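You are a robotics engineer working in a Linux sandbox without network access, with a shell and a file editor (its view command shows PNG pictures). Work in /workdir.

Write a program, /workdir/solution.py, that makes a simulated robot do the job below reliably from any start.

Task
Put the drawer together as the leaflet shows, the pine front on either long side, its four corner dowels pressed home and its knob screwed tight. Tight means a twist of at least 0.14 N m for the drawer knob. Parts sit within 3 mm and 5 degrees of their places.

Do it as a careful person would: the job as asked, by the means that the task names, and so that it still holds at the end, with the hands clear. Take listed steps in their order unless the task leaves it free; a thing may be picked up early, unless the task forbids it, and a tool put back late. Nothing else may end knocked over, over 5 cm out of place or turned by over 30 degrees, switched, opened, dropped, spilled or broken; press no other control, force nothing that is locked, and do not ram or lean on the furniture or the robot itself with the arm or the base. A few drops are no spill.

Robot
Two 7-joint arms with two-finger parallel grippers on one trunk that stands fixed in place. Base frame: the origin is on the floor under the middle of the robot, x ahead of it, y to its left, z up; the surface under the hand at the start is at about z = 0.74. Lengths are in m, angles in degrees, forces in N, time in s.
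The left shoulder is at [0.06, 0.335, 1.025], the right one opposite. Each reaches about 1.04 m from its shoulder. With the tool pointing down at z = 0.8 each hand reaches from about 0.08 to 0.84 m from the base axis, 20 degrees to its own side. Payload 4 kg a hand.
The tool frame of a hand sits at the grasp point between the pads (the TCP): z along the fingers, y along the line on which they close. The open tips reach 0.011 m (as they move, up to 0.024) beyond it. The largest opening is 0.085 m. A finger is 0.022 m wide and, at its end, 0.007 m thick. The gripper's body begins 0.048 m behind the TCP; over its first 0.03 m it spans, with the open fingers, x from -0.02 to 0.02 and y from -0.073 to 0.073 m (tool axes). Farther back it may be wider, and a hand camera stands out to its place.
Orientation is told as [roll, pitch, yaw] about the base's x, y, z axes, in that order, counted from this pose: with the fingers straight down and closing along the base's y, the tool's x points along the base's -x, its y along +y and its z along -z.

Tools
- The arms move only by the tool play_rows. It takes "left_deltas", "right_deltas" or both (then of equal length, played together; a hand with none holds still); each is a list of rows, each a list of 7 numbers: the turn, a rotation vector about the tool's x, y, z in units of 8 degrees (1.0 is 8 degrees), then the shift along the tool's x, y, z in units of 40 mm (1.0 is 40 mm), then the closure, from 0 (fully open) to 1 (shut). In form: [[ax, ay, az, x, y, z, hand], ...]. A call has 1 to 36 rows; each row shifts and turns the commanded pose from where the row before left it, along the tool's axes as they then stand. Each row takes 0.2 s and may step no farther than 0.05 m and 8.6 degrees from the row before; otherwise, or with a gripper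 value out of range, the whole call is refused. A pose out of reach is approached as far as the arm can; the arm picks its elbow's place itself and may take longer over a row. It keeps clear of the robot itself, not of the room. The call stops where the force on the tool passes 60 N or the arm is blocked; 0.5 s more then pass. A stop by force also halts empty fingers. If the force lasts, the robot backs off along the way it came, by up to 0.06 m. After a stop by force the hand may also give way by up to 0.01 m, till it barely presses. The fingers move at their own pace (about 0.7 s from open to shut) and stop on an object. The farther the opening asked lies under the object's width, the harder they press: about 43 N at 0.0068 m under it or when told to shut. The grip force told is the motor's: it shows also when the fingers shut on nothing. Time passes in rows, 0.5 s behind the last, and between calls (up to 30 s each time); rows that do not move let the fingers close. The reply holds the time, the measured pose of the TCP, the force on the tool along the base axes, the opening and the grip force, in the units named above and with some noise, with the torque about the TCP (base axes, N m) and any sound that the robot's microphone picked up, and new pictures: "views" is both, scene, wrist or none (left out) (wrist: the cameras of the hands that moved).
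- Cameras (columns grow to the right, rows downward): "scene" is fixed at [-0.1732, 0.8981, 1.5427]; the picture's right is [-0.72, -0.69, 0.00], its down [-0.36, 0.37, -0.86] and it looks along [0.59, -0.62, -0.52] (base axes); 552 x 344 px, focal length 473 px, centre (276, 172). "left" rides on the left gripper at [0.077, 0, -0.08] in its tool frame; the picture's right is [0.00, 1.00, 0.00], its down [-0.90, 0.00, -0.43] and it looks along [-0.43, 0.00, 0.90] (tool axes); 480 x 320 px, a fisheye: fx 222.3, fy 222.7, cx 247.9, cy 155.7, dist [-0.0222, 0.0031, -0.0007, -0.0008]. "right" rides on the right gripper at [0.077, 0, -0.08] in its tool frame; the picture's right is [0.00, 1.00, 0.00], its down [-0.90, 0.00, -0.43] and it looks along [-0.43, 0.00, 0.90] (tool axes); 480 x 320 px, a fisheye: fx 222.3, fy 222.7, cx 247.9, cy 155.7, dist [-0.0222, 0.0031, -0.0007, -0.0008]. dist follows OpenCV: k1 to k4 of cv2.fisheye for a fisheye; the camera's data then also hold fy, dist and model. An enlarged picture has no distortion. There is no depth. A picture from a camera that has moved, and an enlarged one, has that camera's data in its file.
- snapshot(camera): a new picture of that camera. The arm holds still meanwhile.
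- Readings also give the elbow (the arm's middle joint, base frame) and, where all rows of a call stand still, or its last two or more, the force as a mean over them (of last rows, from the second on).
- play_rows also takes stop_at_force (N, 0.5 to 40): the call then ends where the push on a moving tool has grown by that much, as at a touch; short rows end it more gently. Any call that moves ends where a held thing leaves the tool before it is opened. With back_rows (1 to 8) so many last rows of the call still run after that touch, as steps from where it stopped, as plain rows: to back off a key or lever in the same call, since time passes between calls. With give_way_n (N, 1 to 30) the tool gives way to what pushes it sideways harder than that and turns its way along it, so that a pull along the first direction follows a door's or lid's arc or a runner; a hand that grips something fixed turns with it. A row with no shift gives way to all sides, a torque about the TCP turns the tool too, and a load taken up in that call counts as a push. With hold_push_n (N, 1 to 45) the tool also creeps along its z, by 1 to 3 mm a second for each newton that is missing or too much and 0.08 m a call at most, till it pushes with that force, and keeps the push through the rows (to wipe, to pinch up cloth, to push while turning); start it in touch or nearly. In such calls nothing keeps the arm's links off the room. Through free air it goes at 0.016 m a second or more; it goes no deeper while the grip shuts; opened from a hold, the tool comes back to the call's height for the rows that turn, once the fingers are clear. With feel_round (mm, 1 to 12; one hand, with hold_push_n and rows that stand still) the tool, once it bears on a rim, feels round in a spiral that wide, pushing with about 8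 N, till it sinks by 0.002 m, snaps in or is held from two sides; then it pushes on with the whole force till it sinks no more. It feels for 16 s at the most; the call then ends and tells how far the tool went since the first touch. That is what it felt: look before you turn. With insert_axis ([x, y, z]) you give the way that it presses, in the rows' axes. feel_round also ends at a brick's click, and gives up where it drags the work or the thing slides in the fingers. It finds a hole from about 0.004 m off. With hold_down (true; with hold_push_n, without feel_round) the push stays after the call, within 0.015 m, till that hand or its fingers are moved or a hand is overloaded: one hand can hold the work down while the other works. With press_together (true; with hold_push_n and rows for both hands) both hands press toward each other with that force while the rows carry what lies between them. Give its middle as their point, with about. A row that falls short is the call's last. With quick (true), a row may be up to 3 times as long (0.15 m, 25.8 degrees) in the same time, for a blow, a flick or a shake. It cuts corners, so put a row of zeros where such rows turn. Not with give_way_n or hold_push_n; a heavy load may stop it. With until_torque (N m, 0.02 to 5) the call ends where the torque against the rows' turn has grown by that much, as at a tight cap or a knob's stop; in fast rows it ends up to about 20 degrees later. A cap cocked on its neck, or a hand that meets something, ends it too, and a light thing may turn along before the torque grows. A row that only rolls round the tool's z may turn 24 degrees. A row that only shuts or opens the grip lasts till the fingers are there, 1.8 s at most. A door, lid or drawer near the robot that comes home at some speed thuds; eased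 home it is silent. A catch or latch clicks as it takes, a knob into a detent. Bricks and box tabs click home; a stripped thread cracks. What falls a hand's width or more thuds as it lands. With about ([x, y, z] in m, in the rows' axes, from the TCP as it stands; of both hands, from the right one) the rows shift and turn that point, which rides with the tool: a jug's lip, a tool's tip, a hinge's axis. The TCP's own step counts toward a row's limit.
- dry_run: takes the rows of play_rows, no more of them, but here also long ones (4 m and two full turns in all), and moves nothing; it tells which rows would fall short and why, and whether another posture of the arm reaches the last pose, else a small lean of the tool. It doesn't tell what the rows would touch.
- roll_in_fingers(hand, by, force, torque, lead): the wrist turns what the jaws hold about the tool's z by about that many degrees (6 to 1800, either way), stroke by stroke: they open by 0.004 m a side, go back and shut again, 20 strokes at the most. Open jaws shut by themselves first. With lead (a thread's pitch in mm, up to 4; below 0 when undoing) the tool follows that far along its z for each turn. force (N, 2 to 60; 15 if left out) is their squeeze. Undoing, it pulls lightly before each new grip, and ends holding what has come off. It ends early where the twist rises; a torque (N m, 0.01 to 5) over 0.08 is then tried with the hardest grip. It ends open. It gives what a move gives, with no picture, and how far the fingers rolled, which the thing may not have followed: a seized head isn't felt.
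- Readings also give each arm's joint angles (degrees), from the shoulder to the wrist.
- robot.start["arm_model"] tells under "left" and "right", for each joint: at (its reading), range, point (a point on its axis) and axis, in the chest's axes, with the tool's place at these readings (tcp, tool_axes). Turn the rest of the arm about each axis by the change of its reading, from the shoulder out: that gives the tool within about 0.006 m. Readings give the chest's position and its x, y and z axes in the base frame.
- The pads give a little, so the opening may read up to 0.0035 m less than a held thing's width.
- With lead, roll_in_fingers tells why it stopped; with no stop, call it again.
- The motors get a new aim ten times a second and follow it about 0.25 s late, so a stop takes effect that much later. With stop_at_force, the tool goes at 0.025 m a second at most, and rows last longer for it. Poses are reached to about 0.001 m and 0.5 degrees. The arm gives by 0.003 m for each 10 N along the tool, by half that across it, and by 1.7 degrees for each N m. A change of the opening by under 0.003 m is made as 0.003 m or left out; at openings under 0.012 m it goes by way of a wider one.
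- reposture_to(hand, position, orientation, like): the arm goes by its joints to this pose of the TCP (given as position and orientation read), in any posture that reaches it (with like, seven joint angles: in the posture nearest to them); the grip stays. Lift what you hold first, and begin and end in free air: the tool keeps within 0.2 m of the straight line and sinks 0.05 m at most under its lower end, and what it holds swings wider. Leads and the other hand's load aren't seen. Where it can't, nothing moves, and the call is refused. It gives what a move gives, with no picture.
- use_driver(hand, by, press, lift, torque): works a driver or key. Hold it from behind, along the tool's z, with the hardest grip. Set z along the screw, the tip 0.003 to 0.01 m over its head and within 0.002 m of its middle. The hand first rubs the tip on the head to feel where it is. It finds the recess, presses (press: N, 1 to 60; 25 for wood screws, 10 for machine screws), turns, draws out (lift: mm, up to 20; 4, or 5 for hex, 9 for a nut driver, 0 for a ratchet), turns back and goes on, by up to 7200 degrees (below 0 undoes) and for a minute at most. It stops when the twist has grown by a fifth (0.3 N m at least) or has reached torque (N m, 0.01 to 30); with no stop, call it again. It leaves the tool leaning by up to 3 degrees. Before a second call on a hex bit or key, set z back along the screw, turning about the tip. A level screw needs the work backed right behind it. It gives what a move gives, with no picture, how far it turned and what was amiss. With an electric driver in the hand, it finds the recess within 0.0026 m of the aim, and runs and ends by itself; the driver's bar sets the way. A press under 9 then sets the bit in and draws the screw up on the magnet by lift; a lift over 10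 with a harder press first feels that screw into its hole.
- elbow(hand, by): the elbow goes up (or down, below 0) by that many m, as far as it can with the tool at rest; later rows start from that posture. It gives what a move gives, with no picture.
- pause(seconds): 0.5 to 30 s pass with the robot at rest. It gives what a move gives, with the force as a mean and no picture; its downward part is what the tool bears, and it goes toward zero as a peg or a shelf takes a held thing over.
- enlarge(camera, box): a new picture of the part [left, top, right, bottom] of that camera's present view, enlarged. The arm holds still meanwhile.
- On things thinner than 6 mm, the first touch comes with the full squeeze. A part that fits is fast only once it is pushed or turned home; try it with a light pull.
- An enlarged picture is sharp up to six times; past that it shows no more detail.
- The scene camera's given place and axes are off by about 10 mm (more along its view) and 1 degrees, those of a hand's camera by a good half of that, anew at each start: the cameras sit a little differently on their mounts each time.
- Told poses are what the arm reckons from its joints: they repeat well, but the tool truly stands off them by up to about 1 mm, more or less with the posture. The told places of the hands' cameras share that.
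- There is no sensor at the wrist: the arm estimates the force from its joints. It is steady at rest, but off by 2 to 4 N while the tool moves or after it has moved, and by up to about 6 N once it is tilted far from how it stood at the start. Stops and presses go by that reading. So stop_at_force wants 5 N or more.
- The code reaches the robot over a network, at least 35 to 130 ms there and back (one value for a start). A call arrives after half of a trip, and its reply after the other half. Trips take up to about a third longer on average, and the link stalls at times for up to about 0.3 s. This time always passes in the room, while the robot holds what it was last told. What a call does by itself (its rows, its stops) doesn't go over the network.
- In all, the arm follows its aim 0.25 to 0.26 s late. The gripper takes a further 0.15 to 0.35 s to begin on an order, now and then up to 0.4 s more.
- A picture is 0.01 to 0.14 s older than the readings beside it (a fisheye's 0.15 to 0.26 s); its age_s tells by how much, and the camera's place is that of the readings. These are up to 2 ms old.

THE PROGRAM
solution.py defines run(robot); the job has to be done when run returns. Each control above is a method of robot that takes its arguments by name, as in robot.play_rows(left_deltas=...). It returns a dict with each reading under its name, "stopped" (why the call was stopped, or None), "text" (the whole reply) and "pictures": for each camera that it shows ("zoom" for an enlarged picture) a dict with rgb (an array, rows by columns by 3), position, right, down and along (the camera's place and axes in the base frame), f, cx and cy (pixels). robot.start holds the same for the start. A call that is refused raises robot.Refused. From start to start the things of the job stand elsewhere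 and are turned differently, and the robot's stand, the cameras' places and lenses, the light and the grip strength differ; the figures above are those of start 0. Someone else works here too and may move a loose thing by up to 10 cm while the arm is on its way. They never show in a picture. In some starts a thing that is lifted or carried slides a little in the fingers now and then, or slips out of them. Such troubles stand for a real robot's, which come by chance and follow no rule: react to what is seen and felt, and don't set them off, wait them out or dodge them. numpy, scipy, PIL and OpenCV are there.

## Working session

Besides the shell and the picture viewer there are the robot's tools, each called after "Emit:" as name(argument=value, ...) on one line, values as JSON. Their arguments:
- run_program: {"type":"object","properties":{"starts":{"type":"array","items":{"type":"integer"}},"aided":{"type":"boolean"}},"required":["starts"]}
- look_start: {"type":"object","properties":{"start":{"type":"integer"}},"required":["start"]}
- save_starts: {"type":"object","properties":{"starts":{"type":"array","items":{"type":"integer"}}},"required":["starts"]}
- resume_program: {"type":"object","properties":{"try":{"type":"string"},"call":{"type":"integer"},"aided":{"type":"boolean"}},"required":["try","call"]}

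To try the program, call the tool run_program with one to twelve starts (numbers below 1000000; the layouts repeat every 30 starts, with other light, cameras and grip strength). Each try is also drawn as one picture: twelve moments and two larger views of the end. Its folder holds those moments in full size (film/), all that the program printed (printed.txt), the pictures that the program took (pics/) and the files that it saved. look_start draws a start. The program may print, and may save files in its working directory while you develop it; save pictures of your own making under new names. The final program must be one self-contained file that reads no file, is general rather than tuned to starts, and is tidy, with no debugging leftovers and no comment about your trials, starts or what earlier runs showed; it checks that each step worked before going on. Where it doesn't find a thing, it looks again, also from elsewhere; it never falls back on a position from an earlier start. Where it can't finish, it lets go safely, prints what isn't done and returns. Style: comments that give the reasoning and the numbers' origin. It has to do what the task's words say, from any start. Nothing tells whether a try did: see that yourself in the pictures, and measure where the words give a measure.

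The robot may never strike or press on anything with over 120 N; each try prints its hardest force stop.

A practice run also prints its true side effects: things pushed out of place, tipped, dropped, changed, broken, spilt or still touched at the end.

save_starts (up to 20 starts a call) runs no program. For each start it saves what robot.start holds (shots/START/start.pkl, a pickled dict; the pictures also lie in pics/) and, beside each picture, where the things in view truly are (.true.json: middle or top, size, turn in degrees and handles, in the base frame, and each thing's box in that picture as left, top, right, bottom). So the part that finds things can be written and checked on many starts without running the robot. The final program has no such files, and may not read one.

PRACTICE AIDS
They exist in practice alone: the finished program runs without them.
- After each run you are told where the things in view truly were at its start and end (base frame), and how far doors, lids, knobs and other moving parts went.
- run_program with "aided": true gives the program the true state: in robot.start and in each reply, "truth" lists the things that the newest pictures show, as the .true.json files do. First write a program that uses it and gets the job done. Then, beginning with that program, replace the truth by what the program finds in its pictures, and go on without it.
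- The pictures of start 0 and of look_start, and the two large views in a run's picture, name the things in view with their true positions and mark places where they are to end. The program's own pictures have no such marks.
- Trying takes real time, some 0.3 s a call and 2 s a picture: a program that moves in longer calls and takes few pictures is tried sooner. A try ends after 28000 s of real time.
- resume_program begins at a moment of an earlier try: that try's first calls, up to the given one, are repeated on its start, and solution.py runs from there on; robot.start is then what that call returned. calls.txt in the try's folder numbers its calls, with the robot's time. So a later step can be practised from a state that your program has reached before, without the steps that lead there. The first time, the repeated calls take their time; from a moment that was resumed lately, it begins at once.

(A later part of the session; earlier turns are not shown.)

```bash
cd /workdir && cat src/h_job.py
```

```text
# ---------------------------------------------------------------- the job

PITCH = 0.8 * MM      # of the knob's thread, from how far it advances in a turn
TIGHT = 0.22          # N m: the 0.14 asked for, and the scatter of the readings


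def cheapest(choices):
    return min(choices, key=lambda choice: choice[0], default=None)


class Job(Scene):

    def prepare(self):
        self.lay_out(self.find_bottom())
        self.calibrate()
        for y in (-230, 0, 240):
            self.survey((self.board.pose @ place(55, y, 0))[:3, 3], 0.17)

    def free_spot(self, y=0):
        """On the bare table between the board and the robot."""
        return (self.board.pose @ place(-190, y, -24))[:3, 3]

    # ---- taking

    def fetch(self, part):
        """Gets the part into a hand, in a grip by which it can go in; returns that grip's Choice."""
        shape, ground = part.shape, self.ground(part)
        here = lying(part, ground)
        # At these tilts a hand's camera sees both what it holds and where that goes.
        there = Station([self.seat(part, part.release) @ twin for twin in shape.twins], ground, {KNOB: 50, DOWEL: 0}.get(shape, 20))
        direct, relay = cheapest(choice for hand in self.hands for choice in rank(hand, shape, [here, there], allowed=fit_for_work(shape))), None
        if not direct or direct.cost > 12:
            spot = self.free_spot() + [0, 0, 0.08]
            relay = cheapest(plan for hand in self.hands for plan in handovers(hand, self.other(hand), shape, here, there, spot))
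        if relay and (not direct or relay[0] + 4 < direct.cost):
            _, first, second, pose = relay
            self.pick(part, first)
            self.hand_over(part, first, second, pose)
            return second
        if direct:
            self.pick(part, direct)
            return direct
        self.turn_over(part, here)
        raise Mishap(f"the {part.name} had to be moved for a better grip")

    def turn_over(self, part, here):
        """Takes the part by any grip and lays it on the free table, as handily as that grip allows."""
        flat = [turn("x", 90), turn("x", 270)]
        attitudes = {DOWEL: [[turn("y", 90)]], KNOB: [[np.eye(4)], [turn("y", 70)], [turn("y", 90)]], TROUGH: [[np.eye(4)], flat]}.get(part.shape, [flat])
        # A hand reaches farther if it leans; a part that stands high enough can be pinched 10 degrees askew.
        tall = np.ptp(corners_of(part)[:, 2]) > 15 * MM and isinstance(part.shape, Blocks)
        askew = here._replace(poses=[part.pose @ turn("x", roll) for roll in (-10, 10)])
        for rests, source in itertools.product(attitudes, [here, askew][:1 + tall]):
            poses = np.array([shift(*self.free_spot(y)) @ turn("z", yaw) @ rest for y in (-90, 90) for yaw in range(0, 360, 30) for rest in rests])
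            poses[:, 2, 3] += 3 * MM - here.ground.gap(poses, part.shape.points)
            choice = cheapest(choice for hand in self.hands for choice in rank(hand, part.shape, [source, Station(poses, here.ground, None)], 1, 0.2))
            if choice:
                self.pick(part, choice)
                return self.set_down(choice.hand, choice.tools[1])
        self.shove(part)

    def shove(self, part):
        """Moves a part that no grip can reach out of its corner, with a fingertip."""
        ground, rest = self.ground(), self.ground(part)
        strokes = list(strokes_into_open(part, rest, self.hands))
        # An open hand can straddle a wall, where a shut one has no room.
        plan = cheapest(plan for hand in self.hands for width in (0.0, 0.07) for plan in shoves(hand, width, part, strokes, ground, rest))
        if not plan:
            raise Mishap(f"there is no room to grip the {part.name}")
        hand = plan.hand
        hand.failures.append(plan.tool)       # should one more shove be needed, it is a different one
        self.travel(hand, up(0.06) @ plan.tool, plan.width)
        roomy = rest.gap(plan.tool, hull_at(plan.width).points, 1)[0] > 0
        self.check(hand, hand.settle(up(0.012 if roomy else 0.055) @ plan.tool))
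        hand.go(up(-4 * MM * plan.on_top) @ plan.tool, step=0.004, stop_at_force=6)
        if hand.miss(plan.tool)[0][2] < 2.5 * MM:
            if plan.on_top:     # some 5 N
                hand.go(up(-3 * MM) @ hand.aim, rest=1)
            hand.go(shift(*plan.stroke) @ hand.aim, step=0.004, stop_at_force=10)
            part.pose = shift(*plan.stroke) @ part.pose
        part.lost = True
        hand.withdraw(0.06)

    def reach_for(self, part, choice):
        hand, goal, before = choice.hand, choice.tools[0], part.middle
        back = way_in(goal)
        self.travel(hand, shift(*0.045 * back) @ goal, choice.width + 2 * choice.spares[0])
        # The part may have been moved since it was last seen.
        self.confirm(part, [self.look(hand, corners_of(part, 0.01))])
        if part.lost or norm(part.middle - before) > 3.5 * MM:
            raise Mishap(f"the {part.name} has moved")
        goal = shift(*part.middle - before) @ goal
        self.check(hand, hand.settle(shift(*0.028 * back) @ goal, 0.1 * choice.spares[0]))
        if hand.go(goal, step=0.004, rest=1, stop_at_force=8) and norm(hand.miss(goal)[0]) > 2 * MM:
            hand.failures.append(goal)
            raise Mishap("the fingers met something")
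        self.grasp(hand, part, goal @ inv(choice.grip), choice.width)

    def pick(self, part, choice):
        self.reach_for(part, choice)
        part.seated = False
        self.check(choice.hand, choice.hand.go(up(0.02) @ choice.hand.aim, step=0.01))

    def grasp(self, hand, part, pose, width):
        opening, hand.dropped = hand.width, False
        hand.jaws(0)
        # The pads give by up to 3.5 mm.
        if not -3.6 * MM < hand.width - width < 3 * MM:
            hand.failures.append(hand.pose)
            hand.jaws(opening)
            raise Mishap(f"the fingers did not get the {part.name}")
        held = inv(hand.pose) @ pose
        across = carry(held, part.shape.points)[:, 1]
        self.loads[hand] = part, shift(y=-(across.min() + across.max()) / 2) @ held       # the jaws centre it

    def hand_over(self, part, first, second, pose):
        giver, taker = first.hand, second.hand
        self.travel(giver, pose @ first.grip)
        self.things()
        self.travel(taker, part.pose @ second.grip @ up(-0.14), second.width + 0.02, yielding=False)
        try:
            for distance in (0.075, 0.045):
                self.check(taker, taker.go(part.pose @ second.grip @ up(-distance), rest=2))
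                self.sight(giver, [self.look(hand, corners_of(part, 0.01)) for hand in (taker, giver)])
            goal = part.pose @ second.grip
            if clash(giver.pose, first.width + 0.016, goal, hull_at(taker.width).points, 0.0):
                raise Mishap(f"the {part.name} has shifted too far to be handed over")
            self.check(taker, taker.settle(goal @ up(-0.04), 0.7 * MM))
            self.check(taker, taker.go(goal, step=0.004, rest=1, stop_at_force=10))
            self.grasp(taker, part, part.pose, second.width)
        except Mishap:
            taker.go(taker.aim @ up(-0.12), step=0.02)
            self.park(taker)
            raise
        del self.loads[giver]
        giver.jaws(first.width + 0.016)
        self.check(giver, giver.go(giver.aim @ up(-0.12), step=0.02))
        self.park(giver)

    def sight(self, hand, views):
        """Measures anew how the part lies in the hand, where it can slide along the pads and pivot between them."""
        part, _ = self.loads[hand]
        others, frame = self.things(part), hand.pose @ up(tips(hand.width) - 0.01)
        self.still_held(hand)
        found = []
        for doubt, starts in (([3, 1.2, 3, 0.7, 2.5, 0.7], 80), ([7, 1.5, 7, 3, 8, 1.5], 400)):
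            pose = fit([part], others, views, frame, doubt, starts) @ part.pose
            found.append((evidence([part.at(pose)], others, views)[1], pose))
            if found[-1][0] > 0.65:
                break
        share, pose = max(found, key=lambda result: result[0])
        if share < 0.42:
            raise Mishap(f"the {part.name} is not in the fingers as it should be")
        part.pose, self.loads[hand] = pose, (part, inv(hand.pose) @ pose)

    @staticmethod
    def still_held(hand):
        if not hand.holds:
            raise Mishap(f"the part slipped out of the {hand.name} hand")

    # ---- putting in

    def watch(self, hand, part):
        """Posts the free hand so that its camera sees the part from the side: the working hand's own sees it edge on."""
        other, tool = self.other(hand), hand.aim
        ground = Ground(self.things(), self.board.pose)
        target = (part.middle + self.seat(part)[:3, 3]) / 2
        eyes = [target + distance * toward(azimuth, elevation) for distance in (0.24, 0.29) for azimuth in range(0, 360, 15) for elevation in (30, 40, 50)]
        poses, cost = vantages(other, target, eyes, ground)
        sight = unit((poses @ CAMERA)[:, :3, 3] - target)
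        cost += 8 * (1 - abs(sight @ tool[:3, 1])) ** 2 + 3 * norm(poses[:, :3, 3] - other.aim[:3, 3], axis=1)
        if part.shape is KNOB:      # the drawer would hide it
            cost += 20 * np.maximum(0.2 - sight @ self.seat(part)[:3, 2], 0)
        lowered = shift(*self.seat(part)[:3, 3] - part.middle) @ tool
        for pose in poses[np.argsort(cost)[:200]]:
            if not (any(clash(working, OPENING, pose, hull_at(OPENING).points, 0.04) for working in (tool, lowered, up(0.06) @ tool))
                    or self.course(other, pose, ground, OPENING)[1]):
                return self.travel(other, pose, OPENING, yielding=False, ground=ground)
        hand.failures.append(lowered)
        raise Mishap("there is no place to watch from")

    def close_ups(self, part):
        """Pictures of the part and its seat by both cameras, corrected by what they show of the drawer."""
        points = np.r_[corners_of(part, 0.012), corners_of(part.at(self.seat(part)), 0.022 if isinstance(part.shape, Turned) else 0.012)]
        views = [self.look(hand, points) for hand in self.hands]
        self.follow_drawer(views, shift(*self.seat(part)[:3, 3]), [3, 3, 0.01, 0.01, 0.01, 0.4])
        return self.register(views, self.drawer(), 1.0)

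    def put_in(self, part, choice):
        """Brings the held part over its seat, lines it up by sight and lowers it by touch."""
        hand, axis = choice.hand, self.seat(part)[:3, 2]
        twin = inv(self.seat(part, part.release)) @ choice.tools[-1] @ inv(choice.grip)

        def tool(height):
            return self.seat(part, height) @ twin @ inv(self.loads[hand][1])

        def left_to_go():
            return (hand.pose @ self.loads[hand][1] - self.seat(part, part.release))[:3, 3] @ axis

        # A part may have slid by 6 mm and pivoted by 4 degrees, which is 14 mm at its end.
        self.travel(hand, tool(part.entry + 0.016))
        self.watch(hand, part)
        views = self.close_ups(part)
        self.sight(hand, views)
        if wrong_way_round(part, self.things(part), views):
            raise Mishap(f"the {part.name} is held the wrong way round")
        for _ in range(4):
            for _ in range(4):
                self.check(hand, hand.settle(tool(part.entry + 0.005), 0.7 * MM))
                held = self.loads[hand][1]
                self.sight(hand, self.close_ups(part))
                if np.ptp([carry(pose, part.shape.points[::7]) for pose in (held, self.loads[hand][1])], axis=0).max() < 2 * MM:
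                    break
            self.check(hand, hand.settle(tool(part.entry + 0.002), 0.35 * MM))
            for feel in (False, True):
                if feel:
                    self.feel_round(hand, part)
                depth = max(left_to_go(), 0) + 1.5 * MM
                hand.go(shift(*-depth * axis) @ hand.aim, step=0.002, rest=1, stop_at_force=8)
                self.still_held(hand)
                if left_to_go() > 1.2 * MM:     # it may be home all the same, if it has slid in the fingers
                    self.sight(hand, self.close_ups(part))
                if left_to_go() < 1.5 * MM:
                    return
            # It is straightened only once it is clear: an end that hangs low would hook the drawer.
            self.check(hand, hand.go(shift(*(part.entry - part.release + 0.018 - left_to_go()) * axis) @ hand.aim, step=0.01, rest=2))
            self.sight(hand, self.close_ups(part))
            self.check(hand, hand.go(tool(part.entry + 0.016)))
        hand.failures.append(choice.tools[-1])
        raise Mishap(f"the {part.name} does not go in")

    def feel_round(self, hand, part):
        """The part bears on a rim; it is moved round, lightly pressed, so that it slips in."""
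        frame = self.seat(part)[:3, :3]
        if part.shape is KNOB:      # a small circle that ends where it began, since the stud would take the drawer along
            ring = np.r_[[[0, 0, -2]], circle(0.8, -2, 8), circle(1.4, -2.5, 10), [[0, 0, -2]]] * MM
            hand.go(*[shift(*frame @ offset) @ hand.aim for offset in ring])
        else:
            hand.go(hand.aim, rest=1, hold_push_n=14, feel_round=3, insert_axis=(-frame[:, 2] @ hand.aim[:3, :3]).tolist())
            hand.aim = hand.pose
        self.still_held(hand)

    def let_go(self, hand, width):
        self.things()
        del self.loads[hand]
        hand.jaws(width)
        self.check(hand, hand.go(shift(*0.035 * way_in(hand.aim)) @ hand.aim, step=0.012, rest=2))

    def entered(self, part):
        """Whether the part is on its way into its seat, so that pushing (or turning) alone can bring it home."""
        height = self.height(part)
        return -2.5 * MM < height < part.entry - 2 * MM and self.off_seat(part, part.pose, height) < (3 * MM if isinstance(part.shape, Turned) else 3 * MM + height)

    def inspect(self, part):
        """Measures a part that has been let go over its seat; returns by how much it stands proud."""
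        part.pose = self.seat(part, part.release / 2)
        views, others = self.close_ups(part), self.things(part)
        poses = [fit([part.at(pose)], others, views, pose, [1, 0.7, 3, 1, 1.5, 0.5], 40) @ pose
                 for pose in (self.seat(part, height) for height in np.arange(0, part.release + 0.009, 0.008))]
        share, part.pose = max(((evidence([part.at(pose)], others, views)[1], pose) for pose in poses), key=lambda result: result[0])
        if share < 0.42 or not self.entered(part) or (self.height(part) < 4 * MM and self.gapes(part, views)):
            part.lost = True
            raise Mishap(f"the {part.name} is not in its place")
        return carry(inv(self.seat(part)) @ part.pose, part.shape.bounds * [1, 0, 0])[:, 2].max()

    def presser(self, point):
        """The hand that presses best on `point`, and the pose in which its shut fingertips stand upright there."""
        goals = [(hand, aiming(point + [0, 0, tips(0)], heading(point - hand.shoulder))) for hand in self.hands]
        return cheapest((strain(hand, up(0.02) @ goal) + hand.shunned(goal) + 6 * norm(hand.aim[:3, 3] - point), hand, goal) for hand, goal in goals)[1:]

    def press(self, hand, goal, force):
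        """Pushes straight down at `goal`, in steps, until the force is reached or something snaps."""
        self.travel(hand, up(0.008) @ goal, 0.0)
        unloaded, hand.heard = hand.force[2], ""
        hand.go(up(-0.025) @ goal, step=0.002, stop_at_force=8)
        for _ in range(25):
            pushed, off, lag = hand.force[2] - unloaded, hand.miss(goal)[0] * [1, 1, 0], hand.miss(hand.aim)[0][2]
            if pushed > force - 1.5 or "snap" in hand.heard or norm(off) > 7 * MM:
                break
            # The arm gives by 0.3 to 0.9 mm a newton and counts as blocked from 36 mm on; its own push control gets some 7 N farther.
            if lag > 0.03 and pushed < 43 and hand.go(hand.aim, rest=8, hold_push_n=45):
                break
            # As the arm gives, the fingertips creep outward, which is taken back.
            deeper = np.clip(min(0.35 * MM * (force - pushed), 0.031 - lag), 1.5 * MM, 6 * MM)
            if hand.go(shift(*-off) @ up(-deeper) @ hand.aim, step=0.003, rest=1):
                break
        hand.go(up(0.025) @ goal, step=0.01, rest=2)
        hand.aim = hand.pose

    def push_home(self, part):
        """Presses on the part until it is home: a dowel snaps in over its last millimetre, the others are a loose fit."""
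        for _ in range(3):
            if self.inspect(part) < 1.3 * MM and part.shape is not DOWEL:
                return
            top = carry(part.pose, part.shape.points)
            top = top[top[:, 2] > top[:, 2].max() - 0.5 * MM].mean(0)
            hand, goal = self.presser(top + 0.25 * (part.middle - top) * [1, 1, 0])
            # Push fits take up to 45 N, the reading may be 6 N off, and the robot stops at 60 N.
            self.press(hand, goal, 56 if part.shape is DOWEL else 18)
            if "snap" in hand.heard:
                return
            hand.go(hand.aim, width=0.04)
            self.watch(hand, part)
        if self.inspect(part) > (0.6 if part.shape is DOWEL else 2) * MM:
            part.refusals += 1      # the first time, a better look may show that it is the drawer that has moved
            part.jammed = part.shape is not DOWEL and part.refusals % 2 == 0
            raise Mishap(f"the {part.name} is not home")

    def screw(self, hand, part):
        """Turns the knob by swinging the hand round the stud: 48 mm over the table, the hand cannot lie along it."""
        self.things()
        start, axis, ground, gap = hand.aim, -self.seat(part)[:3, 2], self.ground(part), max(0.0, self.height(part))
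        del self.loads[hand]
        self.park(self.other(hand))

        def swung(angle, advance):
            return shift(*advance * axis) @ about(carry(start, RIM_IN_HAND), spin(axis * angle)) @ start

        def limit(sign):
            poses = np.array([swung(sign * angle, gap) for angle in range(4, 45, 4)])
            return sign * 4 * np.cumprod((strain(hand, poses) < 7) & (ground.gap(poses, hull_at(0.035).points) > 0)).sum()

        def sweep(a, b, width):
            """Sets the jaws and swings. The hand keeps a little ahead of the thread, and more so till that has caught."""
            advance = min(turned / 360 * PITCH, gap) + (1.0 if turned < 100 else 0.4) * MM
            self.check(hand, hand.go(hand.aim, *[swung(angle, advance) for angle in np.linspace(a, b, abs(b - a) // 8 + 2)[1:]], width=width * MM))
            log("   sweep", turned, width, hand.force, hand.readings[hand.name + "_grasp_force"])
            if width < 26 and hand.readings[hand.name + "_grasp_force"] < 4:
                raise Mishap("the knob is not between the fingers")

        low, high, turned, twists = limit(-1), limit(1), 0, [0, 0, 0]
        if high - low < 30:
            hand.failures.append(start)
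            raise Mishap("there is no room to turn the knob")
        sweep(0, high, 23.5)
        sweep(high, 0, 33)
        # A swing off the stud's axis would drag the drawer about, so the hand centres itself on the freed knob.
        self.confirm(part, [self.look(hand, corners_of(part, 0.012))])
        if part.lost:
            raise Mishap("the knob has come off")
        log("range", low, high, gap, (carry(part.pose, RIM) - carry(start, RIM_IN_HAND)) * 1e3, (carry(part.pose, RIM) - carry(hand.pose, RIM_IN_HAND)) * 1e3)
        start = shift(*carry(part.pose, RIM) - carry(start, RIM_IN_HAND)) @ start
        sweep(0, low, 33)
        while turned < gap / PITCH * 360:
            sweep(low, high, 23.5)
            sweep(high, low, 33)
            turned += high - low
        # The pads slip at 0.01 N m for each newton of squeeze, which spares the thread: 20 mm makes some 35 N.
        while np.mean(twists[-3:]) < TIGHT and len(twists) < 18:
            sweep(low, high, 20 if len(twists) < 12 else 0)
            # The reading jumps by 0.15 N m with each move, so the twist is what goes when the fingers open.
            moment, force = hand.moment, hand.force
            hand.jaws(0.033)
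            twists.append((hand.moment - moment + np.cross(hand.pose[:3, 3] - carry(hand.pose, RIM_IN_HAND), hand.force - force)) @ axis)
            log("twist", round(twists[-1], 2), hand.force - force)
            sweep(high, low, 33)
        sweep(low, 0, 33)
        self.check(hand, hand.go(shift(*-0.02 * axis) @ hand.aim, step=0.012, rest=2))
        self.watch(hand, part)
        proud = self.inspect(part)
        if proud > 1.5 * MM or np.mean(twists[-3:]) < TIGHT:
            part.jammed = proud > max(gap - 0.7 * MM, 3.5 * MM)       # the thread has not caught
            raise Mishap("the knob is not tight")

    # ---- the whole

    def install(self, part):
        if part.jammed or not self.entered(part):
            part.jammed = False
            choice = self.fetch(part)
            hand = choice.hand
            self.put_in(part, choice)
            if part.shape is not KNOB:
                self.let_go(hand, choice.width + 2 * choice.spares[-1])
        elif part.shape is KNOB:
            choice = cheapest(choice for hand in self.hands for choice in rank(hand, KNOB, [lying(part, self.ground(part), 45)], allowed=fit_for_work(KNOB)))
            if not choice:
                raise Mishap("there is no room to grip the knob")
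            hand = choice.hand
            self.reach_for(part, choice)
        else:
            hand, goal = self.presser(part.middle + [0, 0, 0.05])
            self.travel(hand, goal, 0.04)
            self.watch(hand, part)
        if part.shape is KNOB:
            self.screw(hand, part)
        else:
            self.push_home(part)
        part.pose, part.seated = self.seat(part), True

    def set_down(self, hand, goal):
        """Lowers what the hand holds at `goal` until it touches, and lets go."""
        self.travel(hand, up(0.012) @ goal)
        room = self.ground().gap(hand.aim, hull_at(hand.width + 0.012).points)[0]
        hand.go(up(-min(0.018, room - MM)) @ hand.aim, step=0.003, stop_at_force=6)
        part = self.loads[hand][0]
        self.let_go(hand, hand.width + 0.012)
        part.lost = True

    def put_aside(self, hand):
        """Sets what the hand holds on the free table, at the attitude that it has."""
        self.things()
        part, held = self.loads[hand]
        poses = np.array([shift(*self.free_spot(y)) @ turn("z", yaw) @ shift(*-part.middle) @ hand.aim for y in (-120, 0, 120) for yaw in range(0, 360, 20)])
        poses[:, 2, 3] += 3 * MM - self.ground().gap(poses, np.r_[carry(held, part.shape.points), hull_at(hand.width + 0.012).points])
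        self.set_down(hand, poses[(strain(hand, poses) + 20 * poses[:, 2, 3] + hand.shunned(poses)).argmin()])

    def free_hands(self):
        """Whatever a hand still holds is put aside, or else let go where it is; then the hands rise."""
        self.things()
        for hand in self.hands:
            hand.aim = hand.pose
            if hand in self.loads and hand.holds:
                try:
                    part = self.loads[hand][0]
                    if part.shape is not KNOB or not self.entered(part):
                        self.check(hand, hand.go(shift(*0.02 * self.seat(part)[:3, 2]) @ hand.aim, step=0.01))
                        self.put_aside(hand)
                except Mishap:
                    if hand.holds:
                        hand.go(up(-0.08) @ hand.aim, step=0.005, stop_at_force=6)
                    self.things()
            if hand in self.loads:
                self.loads.pop(hand)[0].lost = True
                if hand.width > 2 * MM:
                    hand.jaws(hand.width + 0.01)
            if hand.aim[2, 3] < self.bottom.middle[2] + 0.12:
                hand.withdraw(0.06)

    def recover(self, part):
        """Finds out where things lie now: round where the part was, then farther and farther away."""
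        self.free_hands()
        self.survey(np.r_[part.middle[:2], self.bottom.middle[2]], 0.11 if isinstance(part.shape, Turned) else 0.15)
        regions = [(self.board.pose @ place(x, y, 0))[:3, 3] for x in (-170, 70) for y in range(-440, 441, 220)]
        for centre in sorted(regions, key=lambda centre: norm(centre - part.middle)):
            if any(other.lost for other in self.parts):
                self.survey(centre, 0.17)

    def assemble(self):
        attempts = dict.fromkeys(self.parts, 0)
        while not all(part.seated for part in self.parts):
            part = next(part for part in self.parts if not part.seated)
            attempts[part] += 1
            if attempts[part] > 14:
                return
            try:
                if part.lost:
                    raise Mishap(f"the {part.name} has not been found")
                self.install(part)
                if all(other.seated for other in self.parts):
                    self.survey(self.bottom.middle, 0.14)
            except Mishap as mishap:
                print(f"Trying again: {mishap}.")
                try:
                    self.recover(part)
                    attempts[part] += 3 * part.lost
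                except Mishap as further:
                    print(f"While looking again: {further}.")


def run(robot):
    job = Job(robot)
    try:
        job.prepare()
        job.assemble()
        job.free_hands()
        for hand in job.hands:
            job.park(hand)
    except Mishap as mishap:
        print(f"Stopped: {mishap}.")
    missing = [part.name for part in job.parts if not part.seated]
    print("Not done: " + ", ".join(missing) + "." if missing else "The drawer is assembled.")
```

```bash
cd /workdir && cat dev/dbg.py dev/stress.py dev/s2.py dev/ed.py dev/t20.py dev/t40.py dev/t36.py dev/t46.py; ls runs | tail -5
```

```text
import pickle,os,time,sys,traceback
np.set_printoptions(precision=1,suppress=True,linewidth=220)
LOG=open('log.txt','w'); T0=time.time(); ST=dict(n=0,clock=0,pic=0,truth=[],job=None,dumps=0)
def log(*a):
    print(f"[{ST['n']} {ST['clock']:.0f}s {time.time()-T0:.0f}r]",*a,file=LOG,flush=True)
_call=Hand.call
def call(self,control,**kw):
    j0,p0=self.joints,self.pose; r=_call(self,control,**kw); ST['n']+=1; ST['clock']=r.get('clock',ST['clock'])
    if r.get('truth'): ST['truth']=r['truth']; ST['truths']=(ST.get('truths',[])+[r['truth']])[-5:]
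    if r.get('stopped'): log('   stop',self.name,r['stopped'][:75+99*('blocked' in r['stopped'])],'F',self.force,'w',round(self.width*1e3,1))
    for l in r['text'].splitlines():
        if control!='elbow' and ('heard' in l or 'since the first' in l or 'out of reach' in l): log('   ',l.replace('out of reach, approached as far as the arm can','SHORT')[:150],*([self.joints.round()] if 'reach' in l else []))
    if control in('reposture_to',): log('   ',control,self.name,j0.round(),self.joints.round(),dp(self.pose,p0))
    if ST.get('forces') and control=='play_rows': ST['forces'].append(f'{(self.aim[2,3]-self.pose[2,3])*1e3:.0f}/{self.pose[2,3]*1e3:.1f}:{self.force[0]:.0f},{self.force[1]:.0f},{self.force[2]:.0f}')
    return r
Hand.call=call
def dump(name,**kw):
    pickle.dump(kw,open(name+'.pkl','wb'))
def flat(v):
    return dict(picture=v.picture,camera=v.camera,tool=v.tool,name=v.name,hands=[(h.pose,h.shape.width) for h in v.hands],truth=[])
def dp(a,b):
    return np.r_[(a[:3,3]-b[:3,3])*1e3,spin_of(a@inv(b))]
def desc(P):
    return f"{P[:3,3]*1e3} x{np.round(P[:3,0]*100).astype(int)} z{np.round(P[:3,2]*100).astype(int)}"
def tdesc(h,P):
    s=h.split(P); return f"{h.name} {s[:3]*1e3} lean{s[3:5]} b{s[5+1]:.0f}"
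def state(J): return [(t.name,t.pose,getattr(t,'lost',0),getattr(t,'seated',0)) for t in [J.board,J.racks,J.bottom]+J.parts]
def keep(J,tag,views):
    ST['dumps']+=1; n=f"d{ST['dumps']:03d}_{tag}"; dump(n,truths=ST.get('truths'),views=[flat(v) for v in views],state=state(J),hands=[(h.mount,h.bias,h.closure,h.aim) for h in J.hands],loads={h.name:(p.name,H) for h,(p,H) in J.loads.items()}); return n
def wrapm(cls,name,before=None,after=None):
    f=getattr(cls,name)
    def g(self,*a,**k):
        c=before(self,*a,**k) if before else None
        try: r=f(self,*a,**k)
        except Mishap:
            if after: after(self,c,None,*a,**k)
            raise
        if after: after(self,c,r,*a,**k)
        return r
    setattr(cls,name,g)
_ev=evidence
def evidence(t,o,v):
    r=_ev(t,o,v); ST['ev']=np.round([r[0],r[1]*100]); return r
wrapm(Job,'install',lambda J,p:log('INSTALL',p.name,desc(p.pose)))
wrapm(Job,'recover',lambda J,p:log('RECOVER',p.name,repr(sys.exc_info()[1])))
wrapm(Job,'reach_for',lambda J,p,c:log(' pick',f'cost {c.cost:.1f} w{c.width*1e3:.0f}',np.array(c.spares)*1e3,'grip',desc(c.grip),'|',*[tdesc(c.hand,t) for t in c.tools]))
wrapm(Job,'hand_over',lambda J,p,a,b,P:log(' handover',f'cost {b.cost:.1f}','grip',desc(b.grip),'|',tdesc(a.hand,P@a.grip),tdesc(b.hand,P@b.grip),'|',tdesc(b.hand,b.tools[0])))
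wrapm(Job,'grasp',None,lambda J,c,r,h,*a:log('  grasp',round(h.width*1e3,1),h.force))
wrapm(Job,'watch',None,lambda J,c,r,h,p:log('  watch',tdesc(J.other(h),J.other(h).aim)))
wrapm(Job,'sight',lambda J,h,*a:J.loads[h][1],lambda J,c,r,h,v,*a:log('  sight',dp(inv(h.pose)@J.loads[h][0].pose,c),ST['ev'],'rel seat',dp(J.loads[h][0].pose,J.seat(J.loads[h][0]))[:3],keep(J,'sight',v)))
wrapm(Job,'let_go',lambda J,h,w:log('  let go',dp(h.pose@J.loads[h][1],J.seat(J.loads[h][0]))[:3],h.force))
def cu(J,c,r,p): ST['cu']=r
wrapm(Job,'close_ups',None,cu)
wrapm(Job,'inspect',None,lambda J,c,r,p:log('  inspect',r and round(r*1e3,1),dp(p.pose,J.seat(p)),np.round(_ev([p],J.things(p),ST['cu']),2).tolist(),keep(J,'inspect',ST['cu'])))
wrapm(Job,'press',lambda *a:ST.update(forces=['']),lambda J,c,r,h,*a:log('  pressed',h.heard,*ST.pop('forces'),h.joints.round()))
wrapm(Job,'calibrate',None,lambda J,c,r:log('cal',desc(J.bottom.pose),heading(J.bottom.pose[:3,0]),J.hands[0].bias*1e3))
wrapm(Job,'unwind',lambda J,h:log('  UNWIND',tdesc(h,h.aim),h.joints.round()))
def cf(J,c,r,p,v):
    if p.lost or len(v)==1 or abs(dp(p.pose,c)).max()>1.2 or ST['ev'][1]<68: log('  confirm',p.name,'LOST'*p.lost,dp(p.pose,c),ST['ev'],keep(J,'confirm',v) if p.lost and len(v)==1 else '')
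wrapm(Job,'confirm',lambda J,p,v:p.pose,cf)
def sk(J,P,v): return keep(J,'seek',v) if P else None
wrapm(Job,'seek',sk,lambda J,c,r,P,v:[log('  seek',p.name,'NOT FOUND' if p.lost else (desc(p.pose),np.round(_ev([p],J.things(p),v),2).tolist()),c) for p in P])
wrapm(Job,'survey',lambda J,c,*a:log(' survey',c*1e3))
def rg(J,c,r,v,*a):
    d=np.array([dp(b.camera,a.camera) for a,b in zip(v,r)])
    if abs(d[:,:3]).max()>2 or abs(d[:,3:]).max()>.4: log('  register',*d)
wrapm(Job,'register',None,rg)
_ww=wrong_way_round
def wrong_way_round(p,o,v):
    if isinstance(p.shape,Blocks): log('  flips',np.array([e*(s-.5) for e,s in (_ev([p.at(p.pose@f)],o,v) for f in FLIPS)]))
    return _ww(p,o,v)
wrapm(Job,'set_down',lambda J,h,g:log(' set down',tdesc(h,g)))
_run=run
def run(robot):
    try: _run(robot)
    except Exception: log(traceback.format_exc()); print(traceback.format_exc()[-600:])
    log('END')

def resume(robot,run_,tag,done):
    """a Job with the calibration and state stored by an earlier try"""
    robot.start['pictures']={n:robot.snapshot(camera=n)['pictures'][n] for n in('left','right')}
    J=Job(robot); d=pickle.load(open(glob.glob(f'/workdir/runs/{run_}/{tag}*.pkl')[0],'rb'))
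    for t,(n,p,l,s) in zip([J.board,J.racks,J.bottom]+J.parts,d['state']): t.pose=p; t.lost=l; t.seated=s
    for h,(m,b,c,a) in zip(J.hands,d.get('hands',[])): h.mount,h.bias,h.closure,h.aim=m,b,c,a
    for n,(p,H) in d.get('loads',{}).items(): J.loads[J.hands[n=='right']]=([q for q in J.parts if q.name==p][0],H)
    return J,d
import glob
_shoves=shoves
wrapm(Job,'shove',lambda J,p:log(' SHOVE',p.name,(p.middle-J.bottom.middle)*1e3,keep(J,'shove',[])))
# development harness: drops parts on purpose by opening the jaws on the way
_rows=Hand.rows
def rows(self,goals,step,degrees):
    r,a=_rows(self,goals,step,degrees)
    if ST.get('drop') is not None and len(r)>3:
        k=int(ST['drop']*(len(r)-3)); ST['drop']=None; ST['dropped']=True
        for row in r[k:]: row[6]=float(np.clip(1-(self.width+.012)/OPENING,0,1))
        del r[k+4:]; del a[k+5:]
    return r,a
Hand.rows=rows
_put=Job.put_in
def put_in(J,p,c):
    if ST['drops'].get(p.name,0)>0:
        ST['drops'][p.name]-=1; ST['drop']=f=ST['rng'].random(); h=c.hand
        twin=inv(J.seat(p,p.release))@c.tools[-1]@inv(c.grip); goal=J.seat(p,p.entry+.016)@twin@inv(J.loads[h][1])
        h.travel(goal,J.course(h,goal,J.ground())[0]); ST['drop']=None
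        J.things(); log('DROP',p.name,round(f,2),(p.middle-J.bottom.middle)*1e3); h.jaws(0)
        raise Mishap('dropped')
    return _put(J,p,c)
Job.put_in=put_in
def stress(J,drops,seed,last='knob'):
    ST['drops']=drops; ST['rng']=np.random.default_rng(seed); skipped=[]; tries=dict.fromkeys(J.parts,0); budget={p:7+4*drops.get(p.name,0) for p in J.parts}
    todo=J.parts[:[p.name for p in J.parts].index(last)+1]
    while True:
        p=next((p for p in todo if not p.seated and p not in skipped),None)
        if p is None: break
        tries[p]+=1
        if tries[p]>budget[p]:
            skipped.append(p); log('SKIP',p.name,desc(p.pose),p.lost,keep(J,'skip',[])); print('SKIP',p.name)
            if p.shape not in (DOWEL,SHORT,TROUGH,KNOB): break
            continue
        try:
            if p.lost: raise Mishap('not found')
            J.install(p)
        except Mishap as m:
            if 'no room' in str(m): tries[p]+=budget[p]/2
            try: J.recover(p); tries[p]+=3*p.lost
            except Mishap as m2: log('FURTHER',m2)
            T=[t for t in ST['truth'] if p.name.split()[0] in t['name']]
            log('  now',p.name,p.lost,(p.middle-J.bottom.middle)*1e3,'truth',[(np.array(t['centre'])-J.bottom.middle).round(3).tolist() for t in T if norm(np.array(t['centre'])-p.middle)<.03 or p.lost])
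    J.free_hands()
    for h in J.hands: J.park(h)
    print('left:',[p.name for p in todo if not p.seated])
def guarded(f):
    def g(robot):
        try: f(robot)
        except Exception: log(traceback.format_exc()); print(traceback.format_exc()[-600:])
        log('END')
    return g
@guarded
def run(robot):
    J=Job(robot); J.prepare(); seed=int(abs(robot.start['left_position'][0])*1e4)
    stress(J,{'dowel 2':1,'dowel 3':1,'long divider 1':1,'long divider 2':1,'short divider 1':1,'short divider 3':1,'trough':1,'knob':2},seed,'knob')
def sub(f,a,b,n=1):
    s=open(f).read(); assert s.count(a)==n,(f,a,s.count(a)); open(f,'w').write(s.replace(a,b))
def cut(f,a,b,new):
    s=open(f).read(); i=s.index(a); j=s.index(b,i) if b else len(s); open(f,'w').write(s[:i]+new+s[j:])
A,B,C,D,E,F,G,H=['/workdir/src/'+n+'.py' for n in'a_geom b_hand c_shapes d_vision e_plan f_search g_scene h_job'.split()]
exec(open('/workdir/dev/show.py').read().split("if __name__")[0])
class R: pass
def job(run,tag,n):
    r=R(); r.start=pickle.load(open(f'/workdir/shots/{n}/start.pkl','rb')); J=Job(r)
    d=pickle.load(open(sorted(glob.glob(f'/workdir/runs/{run}/{tag}*.pkl'))[-1],'rb'))
    for t,(n,p,l,s) in zip([J.board,J.racks,J.bottom]+J.parts,d['state']): t.pose=p; t.lost=l; t.seated=s
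    return J
if 't20' in sys.argv[0]:
  for run,n in(('032_start1',1),('032_start6',6)):
    J=job(run,'d*inspect',n); k=J.parts[-1]; g=J.ground(k); print(k.pose[:3,3])
    here=Station([k.pose],g,None); there=Station([J.seat(k,k.release)@t for t in KNOB.twins],g,50)
    for h in J.hands:
        for nm,st in(('here',[here]),('there',[there]),('both',[here,there])):
            c=rank(h,KNOB,st,3); print(h.name,nm,[(round(x.cost,1),np.round(x.grip[:3,2],1).tolist(),np.round(x.grip[:3,0],1).tolist()) for x in c])
# drawer following and dowel sight, offline on start 45 and 55
exec(open('/workdir/dev/t20.py').read().split("if 't20'")[0])
def log(*a): print(*a)
def jv(run,tag,n):
    J=job(run,tag,n); d=loadv(glob.glob(f'/workdir/runs/{run}/{tag}*.pkl')[0]); V=d['views']
    for h,(m,b,c,a) in zip(J.hands,d['hands']): h.mount,h.bias=m,b
    return J,V,d
if 't40' in sys.argv[0]:
  J,V,d=jv('041_start55','d051',25); J.views_round=lambda *a:V; J.seek=lambda *a:0; J.survey(J.bottom.middle); print([p.name for p in J.parts if not p.seated])
  J.parts[8].seated=J.parts[9].seated=True; print('ld2',evidence([J.parts[9]],J.things(J.parts[9]),V)); J.confirm(J.parts[9],V); print(J.parts[9].seated)
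  J,V,d=jv('041_start55','d062',25); J.views_round=lambda *a:V; J.seek=lambda *a:0; J.survey(J.bottom.middle); print([p.name for p in J.parts if not p.seated])
  ims=[]
  for tag in ('d023','d024','d025','d028','d033'):
    J,V,d=jv('041_start45',tag,15); p=J.parts[4]; H0=d['loads']['left'][1]
    V=[v.through(v.tool@J.hands[v.name=='right'].mount@CAMERA@(lambda R:R)(np.eye(4))) if 0 else v for v in V]
    for v in V:   # undo the registration
        u,_,w=np.linalg.svd(np.c_[v.picture['right'],v.picture['down'],v.picture['along']]); c=v.tool@CAMERA; c[:3,:3]=u@w; v.camera=v.tool@J.hands[v.name=='right'].mount@inv(v.tool)@c
    J.follow_drawer(V,shift(*J.seat(p)[:3,3]),[3,3,.01,.01,.01,.4]); RV=J.register(V,J.drawer(),1.0); print('  reg',*[dp(a.camera,b.camera) for a,b in zip(RV,V)])
    tool=V[0].tool; nominal=tool@inv(shift(.0069,0,.028)@turn('y',-150)@np.eye(4))
    G=grips(DOWEL); k=np.argmin(norm(G.pose[:,:3,3]-[.0069,0,.028],axis=1)*100+norm(G.pose[:,:3,0]-[-.87,0,.5],axis=1)); q=p.at(tool@inv(G.pose[k])); O=J.things(p); frame=tool@up(.014)
    for doubt,n in (([3,1.2,3,.7,2.5,.7],80),([7,1.5,7,3,8,1.5],400)):
        pose=fit([q],O,RV,frame,doubt,n)@q.pose; print(tag,dp(inv(tool)@pose,inv(tool)@q.pose),np.round(evidence([p.at(pose)],O,RV),2),'tip',(carry(inv(J.seat(p))@pose,[[0,0,-.0215],[0,0,.0215]])*1e3).round(1).tolist())
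        if n==80: ims+=[draw(v,[p.at(pose),J.parts[3]],O,.8,.85) for v in RV]
  grid(ims[:8],4)
exec(open('/workdir/dev/t20.py').read().split("if 't20'")[0])
J=job('039_start16','d024',16); p=J.parts[4]; B=J.bottom.middle
for pos,yaw in (((-75,-129,-6),97),((33,-87,3),172),((55,20,3),90),((-55,0,3),90),((0,100,3),0),((55,81,3),90),((45,70,3),60),((75,0,-6),90),((-30,220,-6),0),((55,-180,-6),0),((-108.5,0,-21),90)):
    p.pose=shift(*B+np.array(pos)*MM)@turn('z',yaw)@turn('y',90); t=time.time(); g,r=J.ground(),J.ground(p)
    c=cheapest(c for h in J.hands for c in rank(h,DOWEL,[lying(p,r)],1,.2))
    S=list(strokes_into_open(p,r,J.hands)); s=cheapest(s for h in J.hands for w in (0,.07) for s in shoves(h,w,p,S,g,r)); t=time.time()-t
    o=None
    if s:
        q=p.at(shift(*s.stroke*.9)@p.pose); o=cheapest(c for h in J.hands for c in rank(h,DOWEL,[lying(q,r)],1,.2))
    print(pos,yaw,'grip',c and round(c.cost,1),'|',s and (round(float(s.cost),1),s.hand.name,s.width,bool(s.on_top),(carry(s.tool,[0,0,.024])*1e3-B*1e3).round(),(s.stroke*1e3).round()[:2],s.tool[:3,2].round(1)),'then',o and round(o.cost,1),round(t,1))
exec(open('/workdir/dev/show.py').read().split("if __name__")[0])
CASES=[('039_start16',t,p) for t,p in (('d017',(24,44,3)),('d020',(-74,-129,-6)),('d021',(-74,-129,-6)),('d025',(103,0,-6)),('d026',(103,0,-6)),('d027',(-192,92,-21)),('d030',(34,-88,3)),('d032',(108,128,-7)),('d035',(-147,66,-21)))]+[('038_start25','d024',(128,119,-6))]
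CASES+=[('043_start62',t,(111,-3.5,-1)) for t in ('d020','d021','d024','d027','d031','d034','d036','d041','d050','d052','d062','d088')]
CASES+=[('043_start66',t,p) for t,p in (('d020',(91,30,-6)),('d022',(87,36,-6)),('d023',(87,36,-6)),('d025',(83,40,-6)),('d026',(83,40,-6)),('d028',(94,43,-6)),('d030',(92,60,-6)),('d031',(92,60,-6)),('d038',(112,189,12)))]
def case(run,tag,pos):
    V,W=load(run,tag); lost=[t for t in W if t.lost and t.shape is DOWEL][0]; K=[t for t in W if not t.lost]; g=Ground(K,W[0].pose); T=W[2].middle+np.array(pos)*MM
    return V,W,lost,K,g,T
if 't46' in sys.argv[0]:
 for run,tag,pos in CASES[int(sys.argv[1]):int(sys.argv[2])]:
    V,W,lost,K,g,T=case(run,tag,pos)
    hints=[W[0].pose@o.slot for o in W[7:11]]; t=time.time()
    G=guesses_by_colour(DOWEL,V,K,g); d=[norm(p[:3,3]-T)*1e3 for p in G]
    pose,share=search(lost,V,K,g,hints)
    print(run[-2:],tag,'guess',int(np.argmin(d)),round(min(d),1),'found',((pose[:3,3]-W[2].middle)*1e3).round(),'err',round(norm(pose[:3,3]-T)*1e3,1),round(share,2),[round(float(evidence([lost.at(pose@up(z))],K,V)[1]),2) for z in (-.03,0,.03)],round(time.time()-t,1))
041_start57
042_start45
042_start57
043_start62
043_start66
```

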